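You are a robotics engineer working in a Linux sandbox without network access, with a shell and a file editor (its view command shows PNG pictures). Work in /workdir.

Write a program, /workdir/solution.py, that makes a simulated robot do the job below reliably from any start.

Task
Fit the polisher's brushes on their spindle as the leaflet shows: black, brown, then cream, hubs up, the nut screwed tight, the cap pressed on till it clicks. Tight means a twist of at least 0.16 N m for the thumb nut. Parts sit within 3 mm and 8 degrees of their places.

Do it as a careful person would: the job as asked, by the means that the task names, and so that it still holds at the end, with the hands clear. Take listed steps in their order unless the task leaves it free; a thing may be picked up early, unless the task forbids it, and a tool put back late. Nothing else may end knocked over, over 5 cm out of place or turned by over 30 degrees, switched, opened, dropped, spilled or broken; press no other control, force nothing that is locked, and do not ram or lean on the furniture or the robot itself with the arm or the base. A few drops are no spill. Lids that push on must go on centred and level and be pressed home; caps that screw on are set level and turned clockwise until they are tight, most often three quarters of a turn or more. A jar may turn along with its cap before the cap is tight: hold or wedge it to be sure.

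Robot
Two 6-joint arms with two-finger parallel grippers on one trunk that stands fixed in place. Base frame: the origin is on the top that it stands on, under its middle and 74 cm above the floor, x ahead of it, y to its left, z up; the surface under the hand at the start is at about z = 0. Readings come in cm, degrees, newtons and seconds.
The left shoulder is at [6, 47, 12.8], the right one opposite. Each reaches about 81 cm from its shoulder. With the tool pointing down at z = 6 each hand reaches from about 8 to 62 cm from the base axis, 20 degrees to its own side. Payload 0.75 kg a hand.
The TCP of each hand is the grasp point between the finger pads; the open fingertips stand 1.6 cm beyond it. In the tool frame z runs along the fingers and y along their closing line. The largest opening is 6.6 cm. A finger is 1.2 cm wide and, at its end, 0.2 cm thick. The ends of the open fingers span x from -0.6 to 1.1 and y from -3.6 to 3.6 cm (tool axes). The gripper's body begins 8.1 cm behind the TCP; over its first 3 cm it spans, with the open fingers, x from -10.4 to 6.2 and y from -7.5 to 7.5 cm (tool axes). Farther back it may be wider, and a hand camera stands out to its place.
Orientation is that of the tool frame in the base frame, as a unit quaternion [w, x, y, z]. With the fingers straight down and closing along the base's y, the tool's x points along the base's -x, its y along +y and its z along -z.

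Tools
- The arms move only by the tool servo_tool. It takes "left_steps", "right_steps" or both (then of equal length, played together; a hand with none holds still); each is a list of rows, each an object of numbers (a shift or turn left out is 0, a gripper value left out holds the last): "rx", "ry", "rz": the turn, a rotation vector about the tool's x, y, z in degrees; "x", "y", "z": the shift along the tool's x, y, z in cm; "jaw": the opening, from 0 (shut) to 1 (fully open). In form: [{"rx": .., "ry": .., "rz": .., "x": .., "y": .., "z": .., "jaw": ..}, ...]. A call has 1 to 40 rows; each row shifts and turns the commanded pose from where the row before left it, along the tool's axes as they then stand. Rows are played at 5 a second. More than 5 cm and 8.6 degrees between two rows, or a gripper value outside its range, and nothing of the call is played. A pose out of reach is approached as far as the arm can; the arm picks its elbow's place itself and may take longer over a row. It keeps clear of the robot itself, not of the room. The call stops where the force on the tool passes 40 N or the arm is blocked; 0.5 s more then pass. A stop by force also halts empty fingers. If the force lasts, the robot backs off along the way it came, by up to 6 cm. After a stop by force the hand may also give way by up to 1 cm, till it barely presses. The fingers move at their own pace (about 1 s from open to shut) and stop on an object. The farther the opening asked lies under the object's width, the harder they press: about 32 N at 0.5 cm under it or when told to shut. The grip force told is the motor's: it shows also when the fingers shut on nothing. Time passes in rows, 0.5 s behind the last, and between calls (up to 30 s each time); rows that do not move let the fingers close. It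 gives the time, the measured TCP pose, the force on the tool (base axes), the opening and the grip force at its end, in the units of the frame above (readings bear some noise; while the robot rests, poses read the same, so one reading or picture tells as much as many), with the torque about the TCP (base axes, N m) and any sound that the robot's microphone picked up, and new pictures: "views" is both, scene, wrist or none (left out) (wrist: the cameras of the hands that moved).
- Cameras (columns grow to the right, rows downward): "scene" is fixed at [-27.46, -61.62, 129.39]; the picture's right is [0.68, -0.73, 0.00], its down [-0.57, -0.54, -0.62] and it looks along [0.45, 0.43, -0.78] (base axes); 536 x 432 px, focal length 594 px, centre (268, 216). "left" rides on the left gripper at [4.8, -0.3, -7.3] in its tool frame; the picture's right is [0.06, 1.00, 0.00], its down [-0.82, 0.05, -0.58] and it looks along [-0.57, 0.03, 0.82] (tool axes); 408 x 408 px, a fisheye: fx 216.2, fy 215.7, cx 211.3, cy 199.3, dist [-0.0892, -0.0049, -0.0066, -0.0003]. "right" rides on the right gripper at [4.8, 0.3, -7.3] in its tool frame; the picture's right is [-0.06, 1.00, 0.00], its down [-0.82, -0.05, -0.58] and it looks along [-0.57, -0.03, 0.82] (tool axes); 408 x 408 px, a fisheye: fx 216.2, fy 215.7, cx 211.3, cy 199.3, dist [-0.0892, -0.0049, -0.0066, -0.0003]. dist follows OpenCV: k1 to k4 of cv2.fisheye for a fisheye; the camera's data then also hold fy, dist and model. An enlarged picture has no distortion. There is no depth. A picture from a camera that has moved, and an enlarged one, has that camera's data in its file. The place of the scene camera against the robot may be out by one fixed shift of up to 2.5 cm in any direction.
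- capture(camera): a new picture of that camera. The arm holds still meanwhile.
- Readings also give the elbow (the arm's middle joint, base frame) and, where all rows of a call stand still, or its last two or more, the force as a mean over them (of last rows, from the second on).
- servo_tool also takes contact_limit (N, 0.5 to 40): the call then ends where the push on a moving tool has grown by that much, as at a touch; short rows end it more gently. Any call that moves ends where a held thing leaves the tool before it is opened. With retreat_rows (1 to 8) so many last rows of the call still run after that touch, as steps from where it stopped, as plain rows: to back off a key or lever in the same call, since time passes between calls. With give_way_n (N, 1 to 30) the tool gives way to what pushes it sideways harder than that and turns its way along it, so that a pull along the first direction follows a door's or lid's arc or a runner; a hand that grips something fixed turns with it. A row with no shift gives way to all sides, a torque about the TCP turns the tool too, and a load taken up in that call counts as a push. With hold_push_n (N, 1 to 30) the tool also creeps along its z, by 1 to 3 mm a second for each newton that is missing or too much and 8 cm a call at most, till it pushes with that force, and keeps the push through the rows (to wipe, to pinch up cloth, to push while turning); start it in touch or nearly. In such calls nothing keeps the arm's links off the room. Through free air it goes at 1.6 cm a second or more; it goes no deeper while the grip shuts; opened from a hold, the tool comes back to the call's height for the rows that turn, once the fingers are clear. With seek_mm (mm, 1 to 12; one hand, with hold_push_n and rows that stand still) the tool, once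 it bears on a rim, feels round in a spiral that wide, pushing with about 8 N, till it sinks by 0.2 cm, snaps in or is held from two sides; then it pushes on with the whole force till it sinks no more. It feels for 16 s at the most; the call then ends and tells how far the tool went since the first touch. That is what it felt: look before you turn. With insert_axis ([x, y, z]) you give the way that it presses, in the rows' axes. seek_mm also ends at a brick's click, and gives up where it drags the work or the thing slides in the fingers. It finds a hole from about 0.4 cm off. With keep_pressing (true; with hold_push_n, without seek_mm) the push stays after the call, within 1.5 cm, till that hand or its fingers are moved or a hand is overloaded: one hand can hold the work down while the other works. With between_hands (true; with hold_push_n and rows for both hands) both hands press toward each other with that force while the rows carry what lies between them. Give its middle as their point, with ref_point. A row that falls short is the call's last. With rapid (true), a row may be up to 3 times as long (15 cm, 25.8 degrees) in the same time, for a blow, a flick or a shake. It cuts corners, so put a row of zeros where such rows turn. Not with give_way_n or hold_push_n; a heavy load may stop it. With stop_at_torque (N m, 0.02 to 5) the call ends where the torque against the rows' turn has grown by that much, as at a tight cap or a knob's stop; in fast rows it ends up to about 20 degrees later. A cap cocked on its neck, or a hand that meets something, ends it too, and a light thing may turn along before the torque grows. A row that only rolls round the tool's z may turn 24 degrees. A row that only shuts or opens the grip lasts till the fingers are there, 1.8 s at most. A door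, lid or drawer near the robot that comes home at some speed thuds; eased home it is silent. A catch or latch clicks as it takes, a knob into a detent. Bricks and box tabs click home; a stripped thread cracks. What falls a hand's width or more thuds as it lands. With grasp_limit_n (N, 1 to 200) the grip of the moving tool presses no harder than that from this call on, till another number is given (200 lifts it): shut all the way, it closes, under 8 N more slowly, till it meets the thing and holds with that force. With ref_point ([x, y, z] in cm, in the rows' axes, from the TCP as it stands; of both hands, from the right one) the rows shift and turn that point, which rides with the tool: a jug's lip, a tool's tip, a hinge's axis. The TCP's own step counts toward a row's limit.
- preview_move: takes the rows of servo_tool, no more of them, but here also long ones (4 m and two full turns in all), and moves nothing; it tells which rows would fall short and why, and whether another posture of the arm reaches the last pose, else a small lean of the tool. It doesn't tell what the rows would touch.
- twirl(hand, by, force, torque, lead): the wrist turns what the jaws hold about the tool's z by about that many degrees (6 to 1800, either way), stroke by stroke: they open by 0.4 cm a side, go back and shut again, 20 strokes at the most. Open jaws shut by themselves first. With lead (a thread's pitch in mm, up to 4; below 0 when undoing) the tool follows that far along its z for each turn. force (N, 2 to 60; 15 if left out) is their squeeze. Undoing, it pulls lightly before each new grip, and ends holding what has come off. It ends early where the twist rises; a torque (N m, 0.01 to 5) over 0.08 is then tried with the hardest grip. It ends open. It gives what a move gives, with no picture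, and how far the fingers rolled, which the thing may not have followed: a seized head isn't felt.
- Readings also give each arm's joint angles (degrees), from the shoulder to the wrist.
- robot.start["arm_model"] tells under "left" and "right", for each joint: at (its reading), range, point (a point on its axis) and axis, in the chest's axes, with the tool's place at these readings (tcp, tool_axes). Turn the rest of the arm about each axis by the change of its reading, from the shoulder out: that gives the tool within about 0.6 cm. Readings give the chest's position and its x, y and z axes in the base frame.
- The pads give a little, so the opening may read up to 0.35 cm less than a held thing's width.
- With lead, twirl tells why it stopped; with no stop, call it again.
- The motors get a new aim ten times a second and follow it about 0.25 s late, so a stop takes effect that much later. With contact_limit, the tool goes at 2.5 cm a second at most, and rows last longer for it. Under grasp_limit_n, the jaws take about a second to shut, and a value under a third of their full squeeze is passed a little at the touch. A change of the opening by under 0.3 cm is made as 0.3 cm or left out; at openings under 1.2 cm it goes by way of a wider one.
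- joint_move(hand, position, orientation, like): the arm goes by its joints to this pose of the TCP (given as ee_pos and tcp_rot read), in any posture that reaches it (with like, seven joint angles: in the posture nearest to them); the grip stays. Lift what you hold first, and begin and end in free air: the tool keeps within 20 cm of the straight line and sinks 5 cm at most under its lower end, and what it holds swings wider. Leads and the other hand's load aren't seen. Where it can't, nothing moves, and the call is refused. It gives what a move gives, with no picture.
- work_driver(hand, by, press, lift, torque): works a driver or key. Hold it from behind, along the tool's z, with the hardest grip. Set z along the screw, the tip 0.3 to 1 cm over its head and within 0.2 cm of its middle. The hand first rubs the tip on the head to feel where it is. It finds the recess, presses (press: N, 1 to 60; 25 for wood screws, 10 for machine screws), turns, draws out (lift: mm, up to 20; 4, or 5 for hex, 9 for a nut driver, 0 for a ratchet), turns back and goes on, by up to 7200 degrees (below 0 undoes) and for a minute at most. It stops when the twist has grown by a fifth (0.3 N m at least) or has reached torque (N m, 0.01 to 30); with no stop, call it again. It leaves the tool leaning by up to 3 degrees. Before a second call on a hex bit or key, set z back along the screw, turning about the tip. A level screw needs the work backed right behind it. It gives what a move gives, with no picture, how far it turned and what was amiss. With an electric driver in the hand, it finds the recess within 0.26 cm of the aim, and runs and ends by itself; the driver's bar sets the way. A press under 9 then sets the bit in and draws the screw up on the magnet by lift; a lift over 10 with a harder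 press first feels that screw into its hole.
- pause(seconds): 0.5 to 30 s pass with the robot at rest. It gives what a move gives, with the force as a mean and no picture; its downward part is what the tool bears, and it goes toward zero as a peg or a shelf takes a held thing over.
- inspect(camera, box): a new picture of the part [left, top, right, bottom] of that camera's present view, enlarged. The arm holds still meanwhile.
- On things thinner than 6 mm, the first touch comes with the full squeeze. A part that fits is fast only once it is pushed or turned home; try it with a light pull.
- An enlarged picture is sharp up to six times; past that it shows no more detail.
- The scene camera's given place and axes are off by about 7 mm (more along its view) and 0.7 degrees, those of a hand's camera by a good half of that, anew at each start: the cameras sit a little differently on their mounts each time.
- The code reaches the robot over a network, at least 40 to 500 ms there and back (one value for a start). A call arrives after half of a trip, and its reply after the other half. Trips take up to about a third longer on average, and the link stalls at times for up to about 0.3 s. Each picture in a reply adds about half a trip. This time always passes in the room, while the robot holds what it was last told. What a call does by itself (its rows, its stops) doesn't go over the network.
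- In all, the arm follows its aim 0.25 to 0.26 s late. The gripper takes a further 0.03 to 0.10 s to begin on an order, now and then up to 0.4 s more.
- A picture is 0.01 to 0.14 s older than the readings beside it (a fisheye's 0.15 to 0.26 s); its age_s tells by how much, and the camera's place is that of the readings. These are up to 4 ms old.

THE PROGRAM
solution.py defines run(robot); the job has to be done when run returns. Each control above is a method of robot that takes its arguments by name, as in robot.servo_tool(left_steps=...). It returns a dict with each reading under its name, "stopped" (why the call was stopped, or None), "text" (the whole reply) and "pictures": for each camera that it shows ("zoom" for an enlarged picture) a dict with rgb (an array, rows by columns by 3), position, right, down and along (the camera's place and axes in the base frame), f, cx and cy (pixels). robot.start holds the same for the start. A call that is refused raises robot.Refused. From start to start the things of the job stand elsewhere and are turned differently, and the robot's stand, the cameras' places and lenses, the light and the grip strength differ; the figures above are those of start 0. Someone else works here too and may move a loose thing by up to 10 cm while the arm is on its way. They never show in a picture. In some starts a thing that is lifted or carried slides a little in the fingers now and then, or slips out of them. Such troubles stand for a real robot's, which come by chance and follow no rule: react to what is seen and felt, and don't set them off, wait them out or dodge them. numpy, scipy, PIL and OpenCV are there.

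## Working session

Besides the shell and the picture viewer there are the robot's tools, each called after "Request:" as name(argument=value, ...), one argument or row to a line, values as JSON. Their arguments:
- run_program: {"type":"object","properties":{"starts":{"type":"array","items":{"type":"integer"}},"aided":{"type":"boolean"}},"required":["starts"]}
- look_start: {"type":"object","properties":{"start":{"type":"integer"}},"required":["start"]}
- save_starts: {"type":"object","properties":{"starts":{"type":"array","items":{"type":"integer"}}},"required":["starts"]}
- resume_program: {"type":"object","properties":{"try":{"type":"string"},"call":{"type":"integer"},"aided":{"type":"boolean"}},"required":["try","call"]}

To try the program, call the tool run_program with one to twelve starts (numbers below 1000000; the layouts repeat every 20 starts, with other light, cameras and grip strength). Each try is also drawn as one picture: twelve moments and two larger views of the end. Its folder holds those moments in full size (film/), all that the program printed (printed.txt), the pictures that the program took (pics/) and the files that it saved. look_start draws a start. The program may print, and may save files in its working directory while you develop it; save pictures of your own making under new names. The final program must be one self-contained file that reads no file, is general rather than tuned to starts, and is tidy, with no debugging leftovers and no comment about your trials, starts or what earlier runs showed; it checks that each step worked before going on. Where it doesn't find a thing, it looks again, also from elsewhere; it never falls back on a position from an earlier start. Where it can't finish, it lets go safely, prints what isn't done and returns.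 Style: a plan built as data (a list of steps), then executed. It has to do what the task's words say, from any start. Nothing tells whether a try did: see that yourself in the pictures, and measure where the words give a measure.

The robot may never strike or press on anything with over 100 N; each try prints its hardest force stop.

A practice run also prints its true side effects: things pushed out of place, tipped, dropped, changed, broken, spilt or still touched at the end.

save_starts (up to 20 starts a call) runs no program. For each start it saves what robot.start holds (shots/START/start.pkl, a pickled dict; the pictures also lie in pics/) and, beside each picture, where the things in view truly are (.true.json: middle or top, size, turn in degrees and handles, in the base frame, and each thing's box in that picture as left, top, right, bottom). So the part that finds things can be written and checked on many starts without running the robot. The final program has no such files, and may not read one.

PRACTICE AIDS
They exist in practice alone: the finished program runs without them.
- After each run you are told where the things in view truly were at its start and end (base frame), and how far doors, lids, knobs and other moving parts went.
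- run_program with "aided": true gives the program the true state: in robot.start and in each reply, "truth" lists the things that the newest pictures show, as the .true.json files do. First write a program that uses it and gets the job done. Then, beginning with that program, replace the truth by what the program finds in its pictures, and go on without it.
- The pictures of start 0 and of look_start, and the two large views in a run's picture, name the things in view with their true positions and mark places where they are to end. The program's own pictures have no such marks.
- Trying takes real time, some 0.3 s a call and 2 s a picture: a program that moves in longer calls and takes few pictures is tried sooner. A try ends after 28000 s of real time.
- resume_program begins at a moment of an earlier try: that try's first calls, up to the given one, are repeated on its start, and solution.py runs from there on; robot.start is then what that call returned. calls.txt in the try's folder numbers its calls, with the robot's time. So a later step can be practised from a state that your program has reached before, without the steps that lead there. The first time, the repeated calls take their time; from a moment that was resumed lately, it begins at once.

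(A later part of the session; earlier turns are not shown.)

View /workdir/dev/s.png

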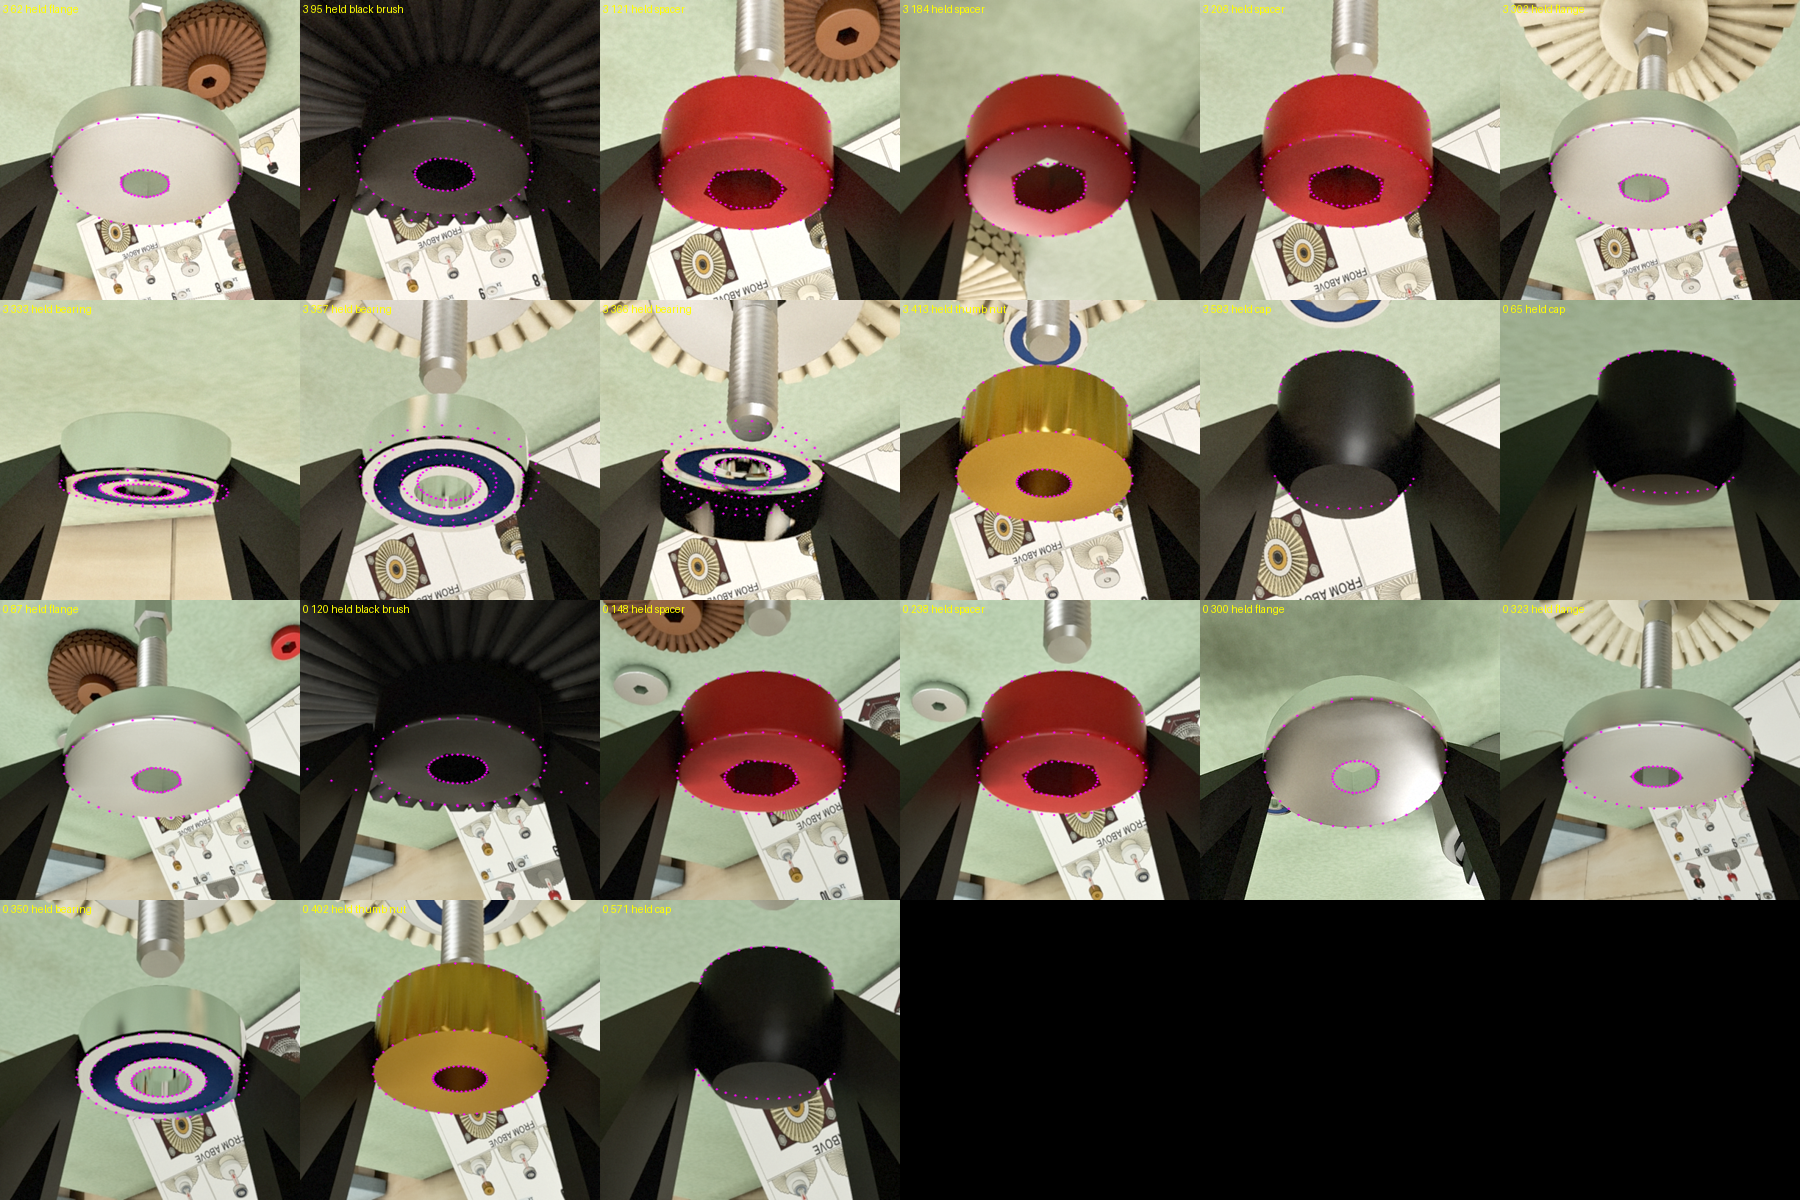

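```bash
cd /workdir && wc -l src/*.py dev/*.py && cat dev/build.sh && cat src/a_geometry.py src/b_vision.py
```

```text
   124 src/a_geometry.py
   228 src/b_vision.py
   187 src/c_arm.py
   198 src/d_bench.py
   409 src/e_job.py
    27 dev/a1.py
    17 dev/a10.py
    20 dev/a11.py
    11 dev/a12.py
    14 dev/a2.py
    13 dev/a3.py
    19 dev/a4.py
    30 dev/a5.py
     9 dev/a6.py
    13 dev/a7.py
    15 dev/a8.py
    29 dev/a9.py
    70 dev/calib0.py
    46 dev/calib1.py
    27 dev/calib2.py
    22 dev/cam.py
    69 dev/exp1.py
    17 dev/exp10.py
    41 dev/exp11.py
    79 dev/exp2.py
    87 dev/exp3.py
    18 dev/exp4.py
    13 dev/exp5.py
    16 dev/exp6.py
    30 dev/exp7.py
    23 dev/exp8.py
    13 dev/exp9.py
    72 dev/expbase.py
    13 dev/expbase2.py
    62 dev/harness.py
    21 dev/kin.py
  1146 dev/lib.py
    34 dev/lib0.py
    15 dev/mont.py
    33 dev/ov.py
    22 dev/sheet.py
     2 dev/st.py
     2 dev/st2.py
    21 dev/t1.py
     7 dev/truth.py
    32 dev/v0.py
    40 dev/v1.py
    40 dev/v2.py
    72 dev/v3.py
    14 dev/v4.py
    24 dev/v5.py
    19 dev/v6.py
  3625 total
#!/bin/sh
cd /workdir; cat src/a_geometry.py src/b_vision.py src/c_arm.py src/d_bench.py src/e_job.py > dev/lib.py
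if [ "$1" = final ]; then cp dev/lib.py solution.py; else cat dev/lib.py $1 dev/harness.py > solution.py; fi
python3 -c "import solution" && rm -rf __pycache__
import itertools
import math
from collections import namedtuple

import cv2
import numpy as np
from numpy.linalg import inv
from scipy import ndimage
from scipy.optimize import least_squares
from scipy.spatial.transform import Rotation

# ---------------------------------------------------------------- geometry
# Lengths are in cm, poses are 4 x 4 matrices, and most functions take stacks of them.

SHOULDER = {'left': np.array([6.0, 47.0, 12.8]), 'right': np.array([6.0, -47.0, 12.8])}
UPPER_ARM = np.array([5.955, 0.0, 30.0])
FOREARM = 30.0
HAND = 19.97
JOINT_AXES = (2, 1, 1, 2, 1, 2)
JOINT_LOW = np.radians([-170, -98, 26, -110, 14, -165])
JOINT_HIGH = np.radians([170, 66, 160, 110, 121, 165])
STIFFNESS = np.array([73.0, 245.0, 280.0, 30.0, 100.0, 9.0])    # N m per radian
UP = np.array([0.0, 0.0, 1.0])


def turn(axis, angle):
    """The pose turned by angle (radians) about the x, y or z axis (0, 1, 2)."""
    pose = np.zeros(np.shape(angle) + (4, 4))
    i, j = (axis + 1) % 3, (axis + 2) % 3
    pose[..., axis, axis] = pose[..., 3, 3] = 1
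    pose[..., i, i] = pose[..., j, j] = np.cos(angle)
    pose[..., j, i] = np.sin(angle)
    pose[..., i, j] = -np.sin(angle)
    return pose


def shift(vector):
    pose = np.tile(np.eye(4), np.shape(vector)[:-1] + (1, 1))
    pose[..., :3, 3] = vector
    return pose


def pose_from(position, rotation):
    pose = shift(position)
    pose[..., :3, :3] = rotation.as_matrix()
    return pose


def apply(pose, points):
    """Points given in the pose's axes, in the outer axes."""
    return np.asarray(points) @ pose[:3, :3].T + pose[:3, 3]


def angle_between(a, b):
    """The turn from pose a to pose b, as a rotation vector in degrees in a's axes."""
    return Rotation.from_matrix(a[:3, :3].T @ b[:3, :3]).as_rotvec(degrees=True)


def tool_pose(position, heading, lean, point=(0.0, 0.0, 0.0)):
    """Fingers down but leaning toward heading (degrees), with that point of the tool at position."""
    return (shift(position) @ turn(2, np.radians(heading)) @ turn(1, np.radians(180 - np.asarray(lean)))
            @ shift(-np.asarray(point)))


def line(start, end, step=3.0, degrees=6.0):
    """Poses along the straight way from start (left out) to end."""
    way, swing = end[:3, 3] - start[:3, 3], angle_between(start, end)
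    count = max(1, math.ceil(max(np.linalg.norm(way) / step, np.linalg.norm(swing) / degrees)))
    share = np.arange(1, count + 1)[:, None] / count
    return shift(share * way) @ start @ pose_from(0 * share * way, Rotation.from_rotvec(share * swing, degrees=True))


def bearing(side, position):
    way = np.asarray(position)[:2] - SHOULDER[side][:2]
    return math.degrees(math.atan2(way[1], way[0]))


def heading_of(pose, axis=0):
    return math.degrees(math.atan2(pose[1, axis], pose[0, axis]))


def wrap(angle, period):
    return (angle + period / 2) % period - period / 2


def distance(a, b):
    """The level distance between two places."""
    return math.hypot(a[0] - b[0], a[1] - b[1])


def chain(side, joints):
    """The poses of the six joints and, last, of the tool."""
    links = (SHOULDER[side], 0 * UP, UPPER_ARM, FOREARM * UP, 0 * UP, 0 * UP)
    poses = [np.eye(4)]
    for k, (link, axis) in enumerate(zip(links, JOINT_AXES)):
        poses.append(poses[-1] @ shift(link) @ turn(axis, joints[..., k]))
    return poses[1:] + [poses[-1] @ shift(HAND * UP)]


def forward(side, joints):
    return chain(side, joints)[-1]


def inverse(side, pose):
    """The joint angles for a tool pose; out of reach, those of the stretched arm."""
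    wrist = pose[..., :3, 3] - HAND * pose[..., :3, 2] - SHOULDER[side]
    upper, kink = np.linalg.norm(UPPER_ARM), math.atan2(UPPER_ARM[0], UPPER_ARM[2])
    bend = np.arccos(np.clip(((wrist ** 2).sum(-1) - upper ** 2 - FOREARM ** 2) / (2 * upper * FOREARM), -1, 1))
    waist = np.arctan2(wrist[..., 1], wrist[..., 0])
    shoulder = (np.arctan2(np.hypot(wrist[..., 0], wrist[..., 1]), wrist[..., 2]) - kink
                - np.arctan2(FOREARM * np.sin(bend), upper + FOREARM * np.cos(bend)))
    rest = turn(1, -shoulder - bend - kink) @ turn(2, -waist) @ pose
    return np.stack([waist, shoulder, bend + kink, np.arctan2(rest[..., 1, 2], rest[..., 0, 2]),
                     np.arccos(np.clip(rest[..., 2, 2], -1, 1)), np.arctan2(rest[..., 2, 1], -rest[..., 2, 0])], -1)


def jacobian(side, joints, point):
    """How a point of the tool moves with each joint, in cm per radian (3 x 6)."""
    poses = chain(side, joints)
    place = apply(poses[-1], point)
    return np.array([np.cross(pose[:3, axis], place - pose[:3, 3]) for pose, axis in zip(poses, JOINT_AXES)]).T



# ---------------------------------------------------------------- the parts
# radius, height: of the whole part. grip: the diameter that the fingers take; level: how high they take it.
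# size, light, red, yellow: the range of its blob's radius and of its colour against the table's (log ratios).

Kind = namedtuple('Kind', 'name radius height grip level hexagon size light red yellow')
FLANGE = Kind('flange', 2.5, 0.9, 5.0, 0.95, True, (1.8, 2.8), (-0.35, 0.7), (0.03, 0.25), (-0.3, 0.02))
BLACK = Kind('black brush', 5.2, 3.6, 3.8, 3.4, True, (4.5, 5.9), (-3.0, -1.0), (0.0, 0.33), (-0.25, 0.15))
BROWN = Kind('brown brush', 5.2, 3.6, 3.8, 3.4, True, (4.5, 5.9), (-1.6, -0.4), (0.35, 0.95), (0.1, 0.6))
CREAM = Kind('cream brush', 5.2, 3.6, 3.8, 3.4, True, (4.5, 5.9), (-0.4, 0.5), (0.08, 0.38), (-0.1, 0.3))
SPACER = Kind('spacer', 1.5, 1.2, 3.0, 1.1, True, (1.3, 2.1), (-1.2, 0.1), (0.45, 2.0), (-0.25, 0.2))
BEARING = Kind('bearing', 1.5, 0.9, 3.0, 0.95, False, (0.85, 1.6), (-1.5, 0.1), (-0.3, 0.2), (-0.9, -0.1))
NUT = Kind('thumb nut', 1.7, 1.4, 3.4, 1.15, False, (1.3, 2.1), (-1.2, 0.4), (0.06, 0.6), (0.15, 1.6))
CAP = Kind('cap', 0.95, 1.6, 1.9, 1.3, False, (0.6, 1.3), (-3.0, -0.95), (-0.4, 0.25), (-0.3, 0.4))
PLATE = Kind('spindle', 7.9, 0.35, 0.0, 0.0, False, (3.9, 5.1), (-1.5, -0.3), (0.22, 1.0), (-0.3, 0.02))
TIP = Kind('tip', 0.5, 21.8, 0.0, 0.0, False, None, None, None, None)
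STACK = (FLANGE, BLACK, SPACER, BROWN, SPACER, CREAM, FLANGE, BEARING, NUT, CAP)
KINDS = (FLANGE, BLACK, BROWN, CREAM, SPACER, BEARING, NUT, CAP, PLATE)
BRUSHES = (BLACK, BROWN, CREAM)
PLATE_SPANS = (4.5, 6.5)
SEAT = 3.0              # the height at which the stack begins
HEXAGON_TOP = 17.9      # where the shaft's six-sided length ends

# ---------------------------------------------------------------- pictures

CELL = 0.25
GRID = np.stack(np.broadcast_arrays(np.arange(-12, 84, CELL)[:, None], np.arange(-80, 80, CELL), 0.0), -1)


def circle(radius, height=0.0, count=36):
    angles = np.arange(count) * 2 * np.pi / count
    return np.stack([radius * np.cos(angles), radius * np.sin(angles), np.full(count, height)], 1)


def at_cells(field, points):
    """The values of a field over GRID under these points."""
    cells = np.rint((np.asarray(points)[..., :2] - GRID[0, 0, :2]) / CELL).astype(int)
    cells = np.clip(cells, 0, np.array(GRID.shape[:2]) - 1)
    return field[cells[..., 0], cells[..., 1]]


class View:
    """A picture with its lens and its camera's pose."""

    def __init__(self, picture):
        self.image = np.log(picture['rgb'] + 8.0).astype(np.float32)
        axes = np.array([picture['right'], picture['down'], picture['along']]).T
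        self.pose = pose_from(picture['position'], Rotation.from_matrix(axes))
        self.focal = np.array([picture['f'], picture.get('fy', picture['f'])])
        self.middle = np.array([picture['cx'], picture['cy']])
        self.lens = [*picture['dist'][::-1], 1.0] if picture.get('model') == 'fisheye' else None

    def project(self, points):
        local = (np.asarray(points) - self.pose[:3, 3]) @ self.pose[:3, :3]
        if self.lens is None:
            return local[..., :2] / np.maximum(local[..., 2:], 1e-3) * self.focal + self.middle
        off = np.linalg.norm(local[..., :2], axis=-1, keepdims=True) + 1e-9
        angle = np.minimum(np.arctan2(off, local[..., 2:]), 1.35)
        return local[..., :2] / off * angle * np.polyval(self.lens, angle ** 2) * self.focal + self.middle

    def sample(self, points, image=None):
        """The picture's colours (or another image's values) at a table of points."""
        pixels = self.project(points).astype(np.float32)
        return cv2.remap(self.image if image is None else image, pixels, None, cv2.INTER_LINEAR)

    def ray(self, point):
        """The direction to a point, in the camera's axes."""
        local = (point - self.pose[:3, 3]) @ self.pose[:3, :3]
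        return local / np.linalg.norm(local)


def smooth(field, width):
    small = cv2.resize(field.astype(np.float32), None, fx=0.25, fy=0.25, interpolation=cv2.INTER_AREA)
    return cv2.resize(cv2.GaussianBlur(small, (0, 0), width / CELL / 4), field.shape[1::-1])


def from_above(view, clear):
    """Over GRID: the colour against the table's, which cells the view shows, and which are bare table."""
    points = GRID + UP
    red, green, blue = np.moveaxis(view.sample(points), -1, 0)
    colour = np.stack([(red + green + blue) / 3, red - green, green - blue], -1)
    way = view.pose[:3, 3] - points
    shown = (view.sample(points, clear) > 0.99) & (np.hypot(way[..., 0], way[..., 1]) < 1.5 * way[..., 2])
    likely = shown & (colour[..., 1] < -0.02) & (colour[..., 2] > 0) & (colour[..., 0] > 4)
    if likely.sum() < 400:
        return colour, shown & False, likely & False
    colour -= np.median(colour[likely], 0)
    table = shown & (abs(colour) < (0.6, 0.09, 0.15)).all(-1)
    for _ in range(2):
        local = colour - smooth(colour * table[..., None], 4) / (smooth(table, 4)[..., None] + 0.02)
        table = shown & (abs(local + (0.225, 0, 0)) < (0.375, 0.05, 0.12)).all(-1)
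    return local, shown, table


def find_blobs(colour, shown, table):
    """The round patches on the table that have the size and colour of a part, as (kind, place)."""
    labels, _ = ndimage.label(table | ~shown)
    solid = (labels == 0) | (np.bincount(labels.ravel()) < 3 / CELL ** 2)[labels]
    depth = cv2.GaussianBlur(cv2.distanceTransform(solid.astype(np.uint8), cv2.DIST_L2, cv2.DIST_MASK_PRECISE), (0, 0), 1)
    blobs = []
    for cell in np.argwhere((depth > 2) & (depth == ndimage.maximum_filter(depth, 7))):
        place, size = GRID[tuple(cell)], depth[tuple(cell)] * CELL
        if not at_cells(shown, place + circle(size + 0.7)).all():
            continue
        around = at_cells(table, place + circle(1.25 * size + 0.9)).mean()
        shade = np.median([at_cells(colour, place + circle(share * size)) for share in (0.5, 0.65, 0.8)], (0, 1))
        for kind in KINDS:
            low, high = np.transpose([kind.size, kind.light, kind.red, kind.yellow])
            if (np.all((low < [size, *shade]) & ([size, *shade] < high)) and around > (0.2 if kind is PLATE else 0.55)
                    and all(other is not kind or distance(spot, place) > size for other, spot in blobs)):
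                blobs.append((kind, place))
                break
    return blobs


def rim(radius, height, facing=None):
    """Points of a circular edge and their normals; with facing, only of its half toward that side."""
    points, normals = circle(radius, height), circle(1.0)
    keep = normals @ facing > 0 if facing is not None else slice(None)
    return points[keep], normals[keep]


def polygon(spans, height):
    """Points and normals of a polygon's edge. spans: the distances of its sides from the middle."""
    normals = circle(1.0, count=len(spans))
    along = np.cross(UP, normals) * (np.roll(spans, 1) * math.tan(math.pi / len(spans)))[:, None]
    shares = np.linspace(-0.8, 0.8, 6)[:, None, None]
    points = normals * np.array(spans)[:, None] + shares * along + height * UP
    return points.reshape(-1, 3), np.tile(normals, (len(shares), 1))


def outline(kind, facing):
    """The edges of a part that show from the side facing, with its foot at the origin."""
    if kind is PLATE:
        return [polygon(PLATE_SPANS * 2, kind.height), rim(1.25, SEAT)]
    if kind is TIP:
        across = np.cross(UP, facing) / np.linalg.norm(facing[:2])
        flanks = [(side * kind.radius * across + np.linspace(19.3, 21.3, 8)[:, None] * UP, np.tile(side * across, (8, 1)))
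                  for side in (1, -1)]
        return [rim(0.41, kind.height)] + flanks
    if kind in BRUSHES:
        return [rim(5.1, 2.2, -facing), rim(5.1, 0.2, facing), rim(1.9, 3.6), rim(0.65, 3.6)]
    if kind is CAP:
        return [rim(0.95, 1.3, -facing), rim(0.95, 0.0, facing)]
    edges = [rim(kind.radius, kind.height), rim(0.65 if kind.hexagon else 0.53, kind.height)]
    if kind is BEARING:
        return edges + [rim(1.25, kind.height), rim(0.8, kind.height)]
    return edges if kind is FLANGE else edges + [rim(kind.radius, 0.0, facing)]


def fit(view, edges, pose, moves, blur):
    """Moves the pose till the edges lie on contrasts in the picture. Gives that pose and the contrast.

    moves: the steps to try first, each a shift and a turn (degrees) in the pose's axes. blur: their size in cm.
    """
    points, normals = (np.concatenate(part) for part in zip(*edges))
    pixel = np.linalg.norm(pose[:3, 3] - view.pose[:3, 3]) / view.focal[0]
    reach = (-2, -1, 0, 1, 2) if len(moves) < 4 else (-1, 0, 1)
    steps = np.array(list(itertools.product(reach, repeat=len(moves)))) @ np.array(moves, float)
    while True:
        poses = pose @ pose_from(steps[:, :3], Rotation.from_rotvec(steps[:, 3:], degrees=True))
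        outer, inner = (view.sample((points + side * max(blur, pixel) * normals) @ poses[:, :3, :3].transpose(0, 2, 1)
                                    + poses[:, None, :3, 3]) for side in (1, -1))
        scores = np.sqrt(np.linalg.norm(outer - inner, axis=-1)).mean(1)
        pose = poses[np.argmax(scores)]
        if blur < 0.1 * pixel:
            return pose, scores.max()
        steps, blur = 0.7 * steps, 0.7 * blur


def fit_standing(view, kind, place):
    """The pose of a part that stands on the table near place."""
    eye = view.pose[:3, 3]
    place = (eye + (place + UP - eye) * (eye[2] - min(kind.height, 2.4) / 2) / (eye[2] - 1)) * (1, 1, 0)
    blur = 0.15 + 0.06 * kind.radius
    moves = blur * np.eye(6)[:2]
    if kind is PLATE:
        starts = shift(place) @ turn(2, np.radians(np.arange(0, 180, 30)))
        moves = np.vstack([moves, 5 * np.eye(6)[5]])
        return max((fit(view, outline(kind, None), start, moves, blur) for start in starts), key=lambda f: f[1])[0]
    return fit(view, outline(kind, eye - place), shift(place), moves, blur)[0]


def moves_toward(eye, kind, size):
    """Steps across and along the line of sight from a part's top to the eye, each worth size in the picture."""
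    along = eye - kind.height * UP
    across = np.cross(UP, along) / np.linalg.norm(along[:2])
    steps = [across, np.cross(along, across) / np.linalg.norm(along), 1.4 * along / kind.grip]
    return size * np.hstack([steps, np.zeros((3, 3))])


def fit_close(view, kind, place):
    """The pose of a part on the table from a close view, its height included."""
    eye = view.pose[:3, 3] - place
    pose = fit(view, outline(kind, eye), shift(place), 0.15 * np.eye(6)[:2], 0.15)[0]
    return fit(view, outline(kind, eye), pose, moves_toward(eye, kind, 0.02), 0.03)[0]


def fit_tip(view, place, blur):
    edges = outline(TIP, view.pose[:3, 3] - place)
    return apply(fit(view, edges, shift(place), blur * np.eye(6)[:2], blur)[0], TIP.height * UP)


def fit_held(view, kind, pose, closing):
    """The pose of a part in the fingers, from a guess. It may have swung about their closing line."""
    def edges(bore):
        if kind is CAP:
            return outline(kind, eye)
        if kind in BRUSHES:
            return [rim(kind.grip / 2, kind.height), bore]
        return [outline(kind, eye)[0], bore, *outline(kind, eye)[2:]]

    eye = apply(inv(pose), view.pose[:3, 3])
    bore = rim(0.65 if kind.hexagon else 0.53, kind.height)
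    pose = fit(view, edges(bore), pose, moves_toward(eye, kind, 0.05), 0.08)[0]
    if kind.hexagon:
        bore = polygon([0.62] * 6, kind.height)
        pose = max((fit(view, [bore], pose @ turn(2, math.radians(angle)), [3 * np.eye(6)[5]], 0.03)
                    for angle in range(0, 60, 12)), key=lambda result: result[1])[0]
    eye, swing = apply(inv(pose), view.pose[:3, 3]), closing @ pose[:3, :3]
    turns = [np.r_[np.cross(kind.height * UP, np.radians(swing)), swing]] * (kind is not CAP) + [np.eye(6)[5]] * kind.hexagon
    return fit(view, edges(bore), pose, [*moves_toward(eye, kind, 0.02), *turns], 0.03)[0]


def fit_height(view, kind, place, lowest, highest):
    """The height at which a part's foot shows on the upright axis through place."""
    edges = outline(kind, view.pose[:3, 3] - place)
    fits = [fit(view, edges, shift(place + height * UP), 0.05 * np.eye(6)[1:3], 0.08) for height in np.arange(lowest, highest, 0.3)]
    return max(fits, key=lambda result: result[1])[0][2, 3]
```

```bash
cd /workdir && cat src/c_arm.py src/d_bench.py
```

```text
# ---------------------------------------------------------------- an arm

GRIP = np.array([0.1, 0.0, 1.0])            # the point between the pads that takes a part
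FINGERTIP = np.array([0.85, 0.0, 1.6])      # the fingertips' edge that is lowest when the tool leans
CAMERA = np.array([4.8, 0.0, -7.3])
OPEN = 6.6
CRUISE = 31.0                               # at this height the hand and its load pass over everything
# How far the readings may be out: the joints (degrees), the arm's base and the camera (cm), the camera's axes (degrees).
ERROR_SPREAD = np.array([0.8, 0.4, 0.4, 2.5, 1.5, 2.5, 0.5, 0.3, 0.2, 0.3, 0.3, 0.5, 0.4, 0.4, 0.4])
JOINT_STEP = np.radians([3.5, 3.5, 4, 7, 7, 7])
JOINT_STILL = np.radians([0.06, 0.06, 0.1, 0.2, 0.15, 0.5])


class Trouble(Exception):
    """Something didn't go as it should."""


class Stopped(Trouble):
    """A move ended before its goal."""


def joint_line(start, end):
    count = max(1, math.ceil(np.max(abs(end - start) / JOINT_STEP)))
    return start + np.arange(1, count + 1)[:, None] / count * (end - start)


def rows_along(poses):
    """The rows that lead from the first of these poses through the others."""
    return [dict(zip(('x', 'y', 'z', 'rx', 'ry', 'rz'), map(float, [*(inv(a) @ b)[:3, 3], *angle_between(a, b)])))
            for a, b in zip(poses, poses[1:])]


class Arm:
    """Moves one hand by its true pose: the readings' errors and the joints' friction are allowed for."""

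    def __init__(self, robot, side):
        self.robot, self.side, self.reply = robot, side, robot.start
        self.errors = np.zeros(len(ERROR_SPREAD))
        # How far each joint's aim has to lead it when it goes down and when it goes up, and which it did last.
        self.slack = np.radians([[-0.2, -0.8, -0.4, -0.4, -0.3, -0.3], [0.2, 0.2, 0.4, 0.4, 0.2, 0.3]])
        self.rising = np.zeros(6, int)
        self.wide = self.tag(View(robot.start['pictures'][side]))
        self.clear = None
        self.sounds = []
        self.relax()

    def read(self, name):
        return np.array(self.reply[f'{self.side}_{name}'])

    def reading(self):
        return pose_from(self.read('ee_pos'), Rotation.from_quat(np.roll(self.read('tcp_rot'), -1)))

    def joints(self):
        return inverse(self.side, self.reading())

    def true_pose(self, joints):
        return shift(self.errors[6:9]) @ forward(self.side, joints + np.radians(self.errors[:6]))

    def pose(self):
        return self.true_pose(self.joints())

    def solve(self, poses):
        """The joint readings at which the tool truly has these poses."""
        return inverse(self.side, shift(-self.errors[6:9]) @ poses) - np.radians(self.errors[:6])

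    def camera_pose(self, joints, mount):
        error = pose_from(CAMERA + self.errors[9:12], Rotation.from_rotvec(self.errors[12:], degrees=True))
        return self.true_pose(joints) @ error @ shift(-CAMERA) @ mount

    def tag(self, view):
        """Notes how the arm stood for this view, and gives it its camera's true pose."""
        view.arm, view.joints, view.mount = self, self.joints(), inv(self.reading()) @ view.pose
        view.pose = self.camera_pose(view.joints, view.mount)
        return view

    def look(self):
        return self.tag(View(self.robot.capture(camera=self.side)['pictures'][self.side]))

    def close_up(self, point, radius):
        """An enlarged view of what lies within radius of a point."""
        self.wide.pose = self.camera_pose(self.joints(), self.wide.mount)
        size = self.wide.image.shape[0]
        half = np.clip(self.wide.focal[0] * radius / np.linalg.norm(point - self.wide.pose[:3, 3]), 34, 150)
        middle = np.clip(self.wide.project(point), half + 1, size - half - 1)
        box = [int(edge) for edge in (*(middle - half), *(middle + half))]
        return self.tag(View(self.robot.inspect(camera=self.side, box=box)['pictures']['zoom']))

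    def relax(self):
        """Makes the pose where the arm stands its aim."""
        self.aim = self.reading()
        self.reply = self.robot.joint_move(hand=self.side, position=self.read('ee_pos').tolist(),
                                           orientation=self.read('tcp_rot').tolist(),
                                           like=self.read('joint angles').tolist())

    def play(self, rows, **options):
        for first in range(0, len(rows), 40):
            self.reply = self.robot.servo_tool(**{f'{self.side}_steps': rows[first:first + 40]}, **options)
            self.sounds.append(str(self.reply.get('heard')))
            if self.reply['stopped'] or 'out of reach' in self.reply['text']:
                stop = Stopped(self.reply['stopped'] or 'a pose is out of reach')
                stop.torque = self.read('torque')
                self.relax()
                raise stop

    def steer(self, path, free=True, push=0.0, **options):
        """Goes through these joint angles. free: in the air, where a miss shows the friction. push: N downward."""
        last, aims = self.joints(), [self.aim]
        for joints in path:
            moving = abs(joints - last) > JOINT_STILL
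            self.rising, last = np.where(moving, joints > last, self.rising), np.where(moving, joints, last)
            lead = self.slack[self.rising, range(6)] - push * jacobian(self.side, joints, GRIP)[2] / 100 / STIFFNESS
            aims.extend(line(aims[-1], forward(self.side, joints + lead), 4.5, 8.0))
        self.aim = aims[-1]
        self.play(rows_along(aims) + [{'x': 0.0}], **options)
        if free:
            self.slack[self.rising, range(6)] += np.clip(0.5 * (path[-1] - self.joints()), -0.005, 0.005)

    def move(self, pose, step=2.0, **options):
        self.steer(self.solve(line(self.pose(), pose, step)), **options)

    def travel(self, pose):
        self.steer(joint_line(self.joints(), self.solve(pose)))

    def settle(self, pose, tolerance=0.1, tries=5):
        """Moves to a pose and corrects till the grip point is there. Gives what is left of the miss."""
        for _ in range(tries):
            self.move(pose, 1.0)
            miss = np.linalg.norm(apply(pose, GRIP) - apply(self.pose(), GRIP))
            if miss < tolerance:
                break
        return miss

    def overhead(self, pose):
        """The poses from this one up to cruising height, drawn in where the arm is too short."""
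        rises = np.linspace(0, max(CRUISE - apply(pose, GRIP)[2], 0.0), 9)[1:]
        poses = shift(rises[:, None] * UP) @ pose
        wrists = poses[:, :3, 3] - HAND * poses[:, :3, 2] - SHOULDER[self.side]
        out = np.hypot(wrists[:, 0], wrists[:, 1])
        excess = np.maximum(out - np.sqrt(58.0 ** 2 - wrists[:, 2] ** 2), 0)
        return shift(-wrists * (1, 1, 0) * (excess / out)[:, None]) @ poses

    def rise(self):
        if apply(self.pose(), GRIP)[2] < CRUISE - 1.5:
            self.steer(self.solve(self.overhead(self.pose())))

    def come_down_to(self, pose):
        """Goes over everything to above this pose, and down to it."""
        self.rise()
        poses = self.overhead(pose)
        self.steer(np.vstack([joint_line(self.joints(), self.solve(poses[-1])), self.solve(poses[-2::-1]), self.solve(pose)]))

    def place_at(self, angle, reach, height):
        """A place by its bearing from the shoulder (degrees, outward positive), its reach and its height."""
        angle = math.radians(angle) * np.sign(SHOULDER[self.side][1])
        return np.array([*(SHOULDER[self.side][:2] + reach * np.array([math.cos(angle), math.sin(angle)])), height])

    def facing(self, place, swing, lean, point=GRIP):
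        """The tool at a place, leaning away from the shoulder but swung round by that many degrees."""
        return tool_pose(place, bearing(self.side, place) + swing, lean, point)

    def park(self):
        self.come_down_to(self.facing(self.place_at(20, 28, CRUISE + 2), 0, 10))

    def reaches(self, poses):
        joints = self.solve(poses)
        return np.all((JOINT_LOW < joints) & (joints < JOINT_HIGH)) and np.abs(np.diff(joints, axis=0)).max() < 0.8

    def allows(self, poses):
        """Whether the robot finds these poses clear of itself."""
        joints = self.solve(poses)
        path = np.vstack([np.linspace(self.joints(), joints[0], 12)[1:], joints[1:]])
        rows = rows_along([self.aim, *forward(self.side, path)])
        return 'every row is in reach' in self.robot.preview_move(**{f'{self.side}_steps': rows})['text']

    def give(self):
        """How far the tool yields upward, in cm per newton."""
        return np.sum(jacobian(self.side, self.joints(), GRIP)[2] ** 2 / STIFFNESS) / 100

    def open(self, width=OPEN):
        self.play([{'jaw': min(width / OPEN, 1.0)}])

    def shut(self, force):
        self.play([{'jaw': 0.0}, {'x': 0.0}], grasp_limit_n=force)

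    def holds(self, kind):
        return -0.45 < self.read('gripper_width') - kind.grip < 0.2 and self.read('gripper_force') > 3

# ---------------------------------------------------------------- the bench

Sighting = namedtuple('Sighting', 'view kind ray')
Grasp = namedtuple('Grasp', 'pose lean way')
# Boxes round the gripper's body in the tool's axes: the rail, the motor, two cameras and the wrist.
BODY = (((-2.5, 3.0), (-7.5, 7.5), (-10.2, -7.3)), ((-4.0, 2.0), (-3.2, 3.2), (-16.0, -8.5)),
        ((-11.0, -4.0), (-2.7, 2.7), (-13.7, -9.3)), ((3.0, 6.3), (-1.5, 1.5), (-9.6, -7.0)),
        ((-4.0, 4.0), (-4.0, 4.0), (-24.0, -16.0)))


def hand_points(opening):
    """Points that fill the gripper, in the tool's axes."""
    boxes = list(BODY)
    for z in np.linspace(1.6, -7.3, 12):
        taper = min((1.6 - z) / 6.6, 1.0)
        for side in (1, -1):
            across = side * opening / 2, side * (opening / 2 + 0.3 + 2.0 * taper)
            boxes.append(((-0.4 - 2.6 * taper, 1.0 + 2.0 * taper), across, (z, z)))
    return np.array([point for box in boxes for point in itertools.product(
        *(np.linspace(a, b, math.ceil(abs(b - a) / 1.8) + 1) for a, b in box))])


def forearm_points(arm, poses):
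    """Points on the forearm's underside at these poses of the tool."""
    links = chain(arm.side, arm.solve(poses))
    axis = np.linspace(links[2][:, :3, 3], links[4][:, :3, 3], 14)
    return axis[:, :, None] + np.vstack([circle(3.5, -2.5, 8), circle(1.5, -4.0, 4)])


def approach(grasp):
    """The poses of the tool just above a grasp, and back from there where it looks at the part."""
    above = shift(3.0 * UP) @ grasp
    return above, above @ shift(-5.0 * UP)


def opening_for(kind):
    return min(kind.grip + 1.6, OPEN)


def seat_of(stack):
    """The height at which the next part sits on this stack."""
    return SEAT + sum(kind.height for kind in stack)


def finger_mask(views):
    """Where the hand camera's picture shows the room rather than the open fingers."""
    light = np.exp(np.sort([view.image.mean(-1) for view in views], 0)[-2])
    rows, columns = light.shape
    labels, _ = ndimage.label(light > 0.6 * np.median(light[rows // 8:rows // 3, columns // 3:-columns // 3]))
    room = labels == np.bincount(labels[labels > 0]).argmax()
    return cv2.erode(room.astype(np.float32), np.ones((5, 5)), borderValue=0)


def place_of(sighting):
    eye, way = sighting.view.pose[:3, 3], sighting.view.pose[:3, :3] @ sighting.ray
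    return (eye + way * (sighting.kind.height - eye[2]) / way[2]) * (1, 1, 0)


def agreeing(sightings, kind, count, tolerance):
    """Up to count groups of sightings that put such a part at one place, each as (place, sightings)."""
    left, groups = [sighting for sighting in sightings if sighting.kind is kind], []
    while len(left) > 1 and len(groups) < count:
        places = np.array([place_of(sighting) for sighting in left])
        near = np.linalg.norm(places[:, None] - places, axis=-1) < tolerance
        members = near[near.sum(1).argmax()]
        if members.sum() < 2:
            break
        groups.append((np.median(places[members], 0), list(itertools.compress(left, members))))
        left = list(itertools.compress(left, ~members))
    return groups


def calibrate(arms, views, groups):
    """Finds the arms' errors at which the sightings of each group meet in one point. Gives those points."""
    sightings = [(sighting, index) for index, (_, members) in enumerate(groups) for sighting in members]
    heights = np.array([members[0].kind.height for _, members in groups])
    count = len(arms) * len(ERROR_SPREAD)

    def misses(values):
        points, result = np.column_stack([values[count:].reshape(-1, 2), heights]), []
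        for arm, errors in zip(arms, values[:count].reshape(len(arms), -1)):
            arm.errors = errors
            result.append(errors / ERROR_SPREAD)
            own = [(s.view.joints, s.view.mount, s.ray, points[index]) for s, index in sightings if s.view.arm is arm]
            if own:
                joints, mounts, rays, targets = map(np.array, zip(*own))
                cameras = arm.camera_pose(joints, mounts)
                ways = np.einsum('nij,ni->nj', cameras[:, :3, :3], targets - cameras[:, :3, 3])
                off = (ways / np.linalg.norm(ways, axis=1, keepdims=True) - rays) / 0.0014
                result.append((off * (1 + (off ** 2).sum(1, keepdims=True) / 4) ** -0.35).ravel())
        return np.concatenate(result)

    best = least_squares(misses, np.concatenate([arm.errors for arm in arms] + [place[:2] for place, _ in groups])).x
    misses(best)
    for view in views:
        view.pose = view.arm.camera_pose(view.joints, view.mount)
    return np.column_stack([best[count:].reshape(-1, 2), 0 * heights])


class Part:
    """A loose part, where it was last seen, and whether it is known to be there still."""

    def __init__(self, kind):
        self.kind, self.place, self.found = kind, None, False


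class Bench:
    """What is known of the table: the loose parts, the spindle with its stack, and the room left for a hand."""

    def __init__(self):
        self.loose = [Part(kind) for kind in STACK]
        self.stack = []
        self.spindle = None
        self.bare = np.zeros(GRID.shape[:2], bool)
        self.walls = None

    def columns(self, stack):
        """The spindle and its stack as upright cylinders (radius, height)."""
        return [(3.6, SEAT), (1.2, TIP.height + 0.6)] + [(kind.radius, seat_of(stack[:k + 1])) for k, kind in enumerate(stack)]

    def sight(self, view):
        """The parts that a view shows on the table. Notes the bare table, and which parts have left their places."""
        clear = view.arm.clear.copy()
        for radius, height in self.columns(self.stack)[1:] if self.spindle is not None else ():
            corners = view.project(apply(self.spindle, np.vstack([circle(radius, SEAT), circle(radius, height)])))
            cv2.fillConvexPoly(clear, cv2.convexHull(corners.astype(np.int32)), 0)
        colour, shown, table = from_above(view, clear)
        self.bare |= table
        for part in self.loose:
            if part.found and at_cells(table, part.place + circle(0.55 * part.kind.radius)).mean() > 0.7:
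                part.found = False
        return [Sighting(view, kind, view.ray(fit_standing(view, kind, place)[:3, 3] + kind.height * UP))
                for kind, place in find_blobs(colour, shown, table)]

    def take_stock(self, sightings):
        """Gives the parts that are missing the places where such parts were seen."""
        for kind in set(STACK):
            parts = [part for part in self.loose if part.kind is kind]
            for place, _ in agreeing(sightings, kind, len(parts), 1.2):
                missing = [part for part in parts if not part.found]
                if missing and all(distance(part.place, place) > 1.8 * kind.radius for part in parts if part.found):
                    missing[0].place, missing[0].found = place, True

    def map_walls(self):
        """Takes what is neither bare table nor a part for the leaflet or a wall, which lean away from the robot."""
        blocked = ~self.bare & (GRID[..., 0] > 20)
        for place, radius in [(part.place, part.kind.radius) for part in self.loose if part.found] + [(self.spindle[:3, 3], PLATE.radius)]:
            blocked &= np.linalg.norm(GRID - place, axis=-1) > radius + 0.5
        blocked = ndimage.binary_opening(blocked, np.ones((13, 13)))
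        labels, _ = ndimage.label(blocked)
        blocked &= (np.bincount(labels.ravel()) > 100 / CELL ** 2)[labels]
        depth = np.cumsum(np.maximum.accumulate(blocked, 0), 0) * CELL
        self.walls = np.minimum(3.0 * depth, 27.0).astype(np.float32)

    def heights(self, margin, parts, stack):
        """Over GRID, how high a hand has to keep to stay margin clear of these parts and of all that is fixed."""
        width = 2 * round((margin + 0.5) / CELL) + 1
        field = cv2.dilate(self.walls, cv2.getStructuringElement(cv2.MORPH_ELLIPSE, (width, width)))
        field[field == 0] = -1.0
        inside = (abs((GRID - self.spindle[:3, 3]) @ self.spindle[:3, :2]) < np.array(PLATE_SPANS) + margin).all(-1)
        field[inside] = np.maximum(field[inside], PLATE.height)
        columns = [(np.zeros(3), 5.5, 60.0)] + [(shoulder, 10.0, 3.0) for shoulder in SHOULDER.values()]
        columns += [(self.spindle[:3, 3], radius, height) for radius, height in self.columns(stack)]
        columns += [(apply(self.spindle, (3.3 * i, 5.3 * j, 0)), 0.9, 1.0) for i in (1, -1) for j in (1, -1)]
        columns += [(part.place, part.kind.radius, part.kind.height) for part in parts if part.found]
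        for place, radius, height in columns:
            inside = np.hypot(GRID[:, :1, 0] - place[0], GRID[:1, :, 1] - place[1]) < radius + margin
            field[inside] = np.maximum(field[inside], height + 0.6 * margin)
        return field

    def grasps(self, arm, kind, place, leans, others, stack, margins=(1.5, 0.9, 0.4)):
        """The grasps of a part at this place that the arm can come to and leave, the best first."""
        hand = hand_points(opening_for(kind))
        choices = sorted(itertools.product(range(-96, 97, 8), leans), key=lambda c: abs(c[0]) + 4 * abs(c[1] - leans[0]))
        for margin in margins:
            field = self.heights(margin, others, stack)
            for swing, lean in choices:
                grasp = arm.facing(place + kind.level * UP, swing, lean)
                above, back = approach(grasp)
                poses = np.array([*arm.overhead(back)[::-1], back, *line(back, above), grasp])
                if not arm.reaches(poses):
                    continue
                load = apply(inv(grasp), place + circle(kind.radius))
                points = [apply(pose, hand) for pose in poses] + [apply(pose, load) for pose in poses[:9]]
                points = np.vstack(points + [forearm_points(arm, poses).reshape(-1, 3)])
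                if np.all(points[:, 2] > at_cells(field, points)):
                    yield Grasp(grasp, lean, poses)

    def free_spots(self, kind, others, arms):
        """Bare places with room round them for this part that these arms reach with ease, the best first."""
        room = ndimage.distance_transform_edt(self.bare & (self.heights(0.0, others, STACK) < 0)) * CELL - kind.radius
        places, room = GRID[::8, ::8].reshape(-1, 3), room[::8, ::8].ravel()
        reach = np.array([np.linalg.norm(places[:, :2] - SHOULDER[arm.side][:2], axis=1) for arm in arms])
        crowding = np.maximum(kind.radius + 14 - np.linalg.norm(places - self.spindle[:3, 3], axis=1), 0)
        score = np.minimum(room, 5) - 0.2 * abs(reach - 42).max(0) - 0.3 * crowding
        order = np.argsort(-score)
        return places[order[(room[order] > 1.2) & (reach[:, order].max(0) < 66)]]
```

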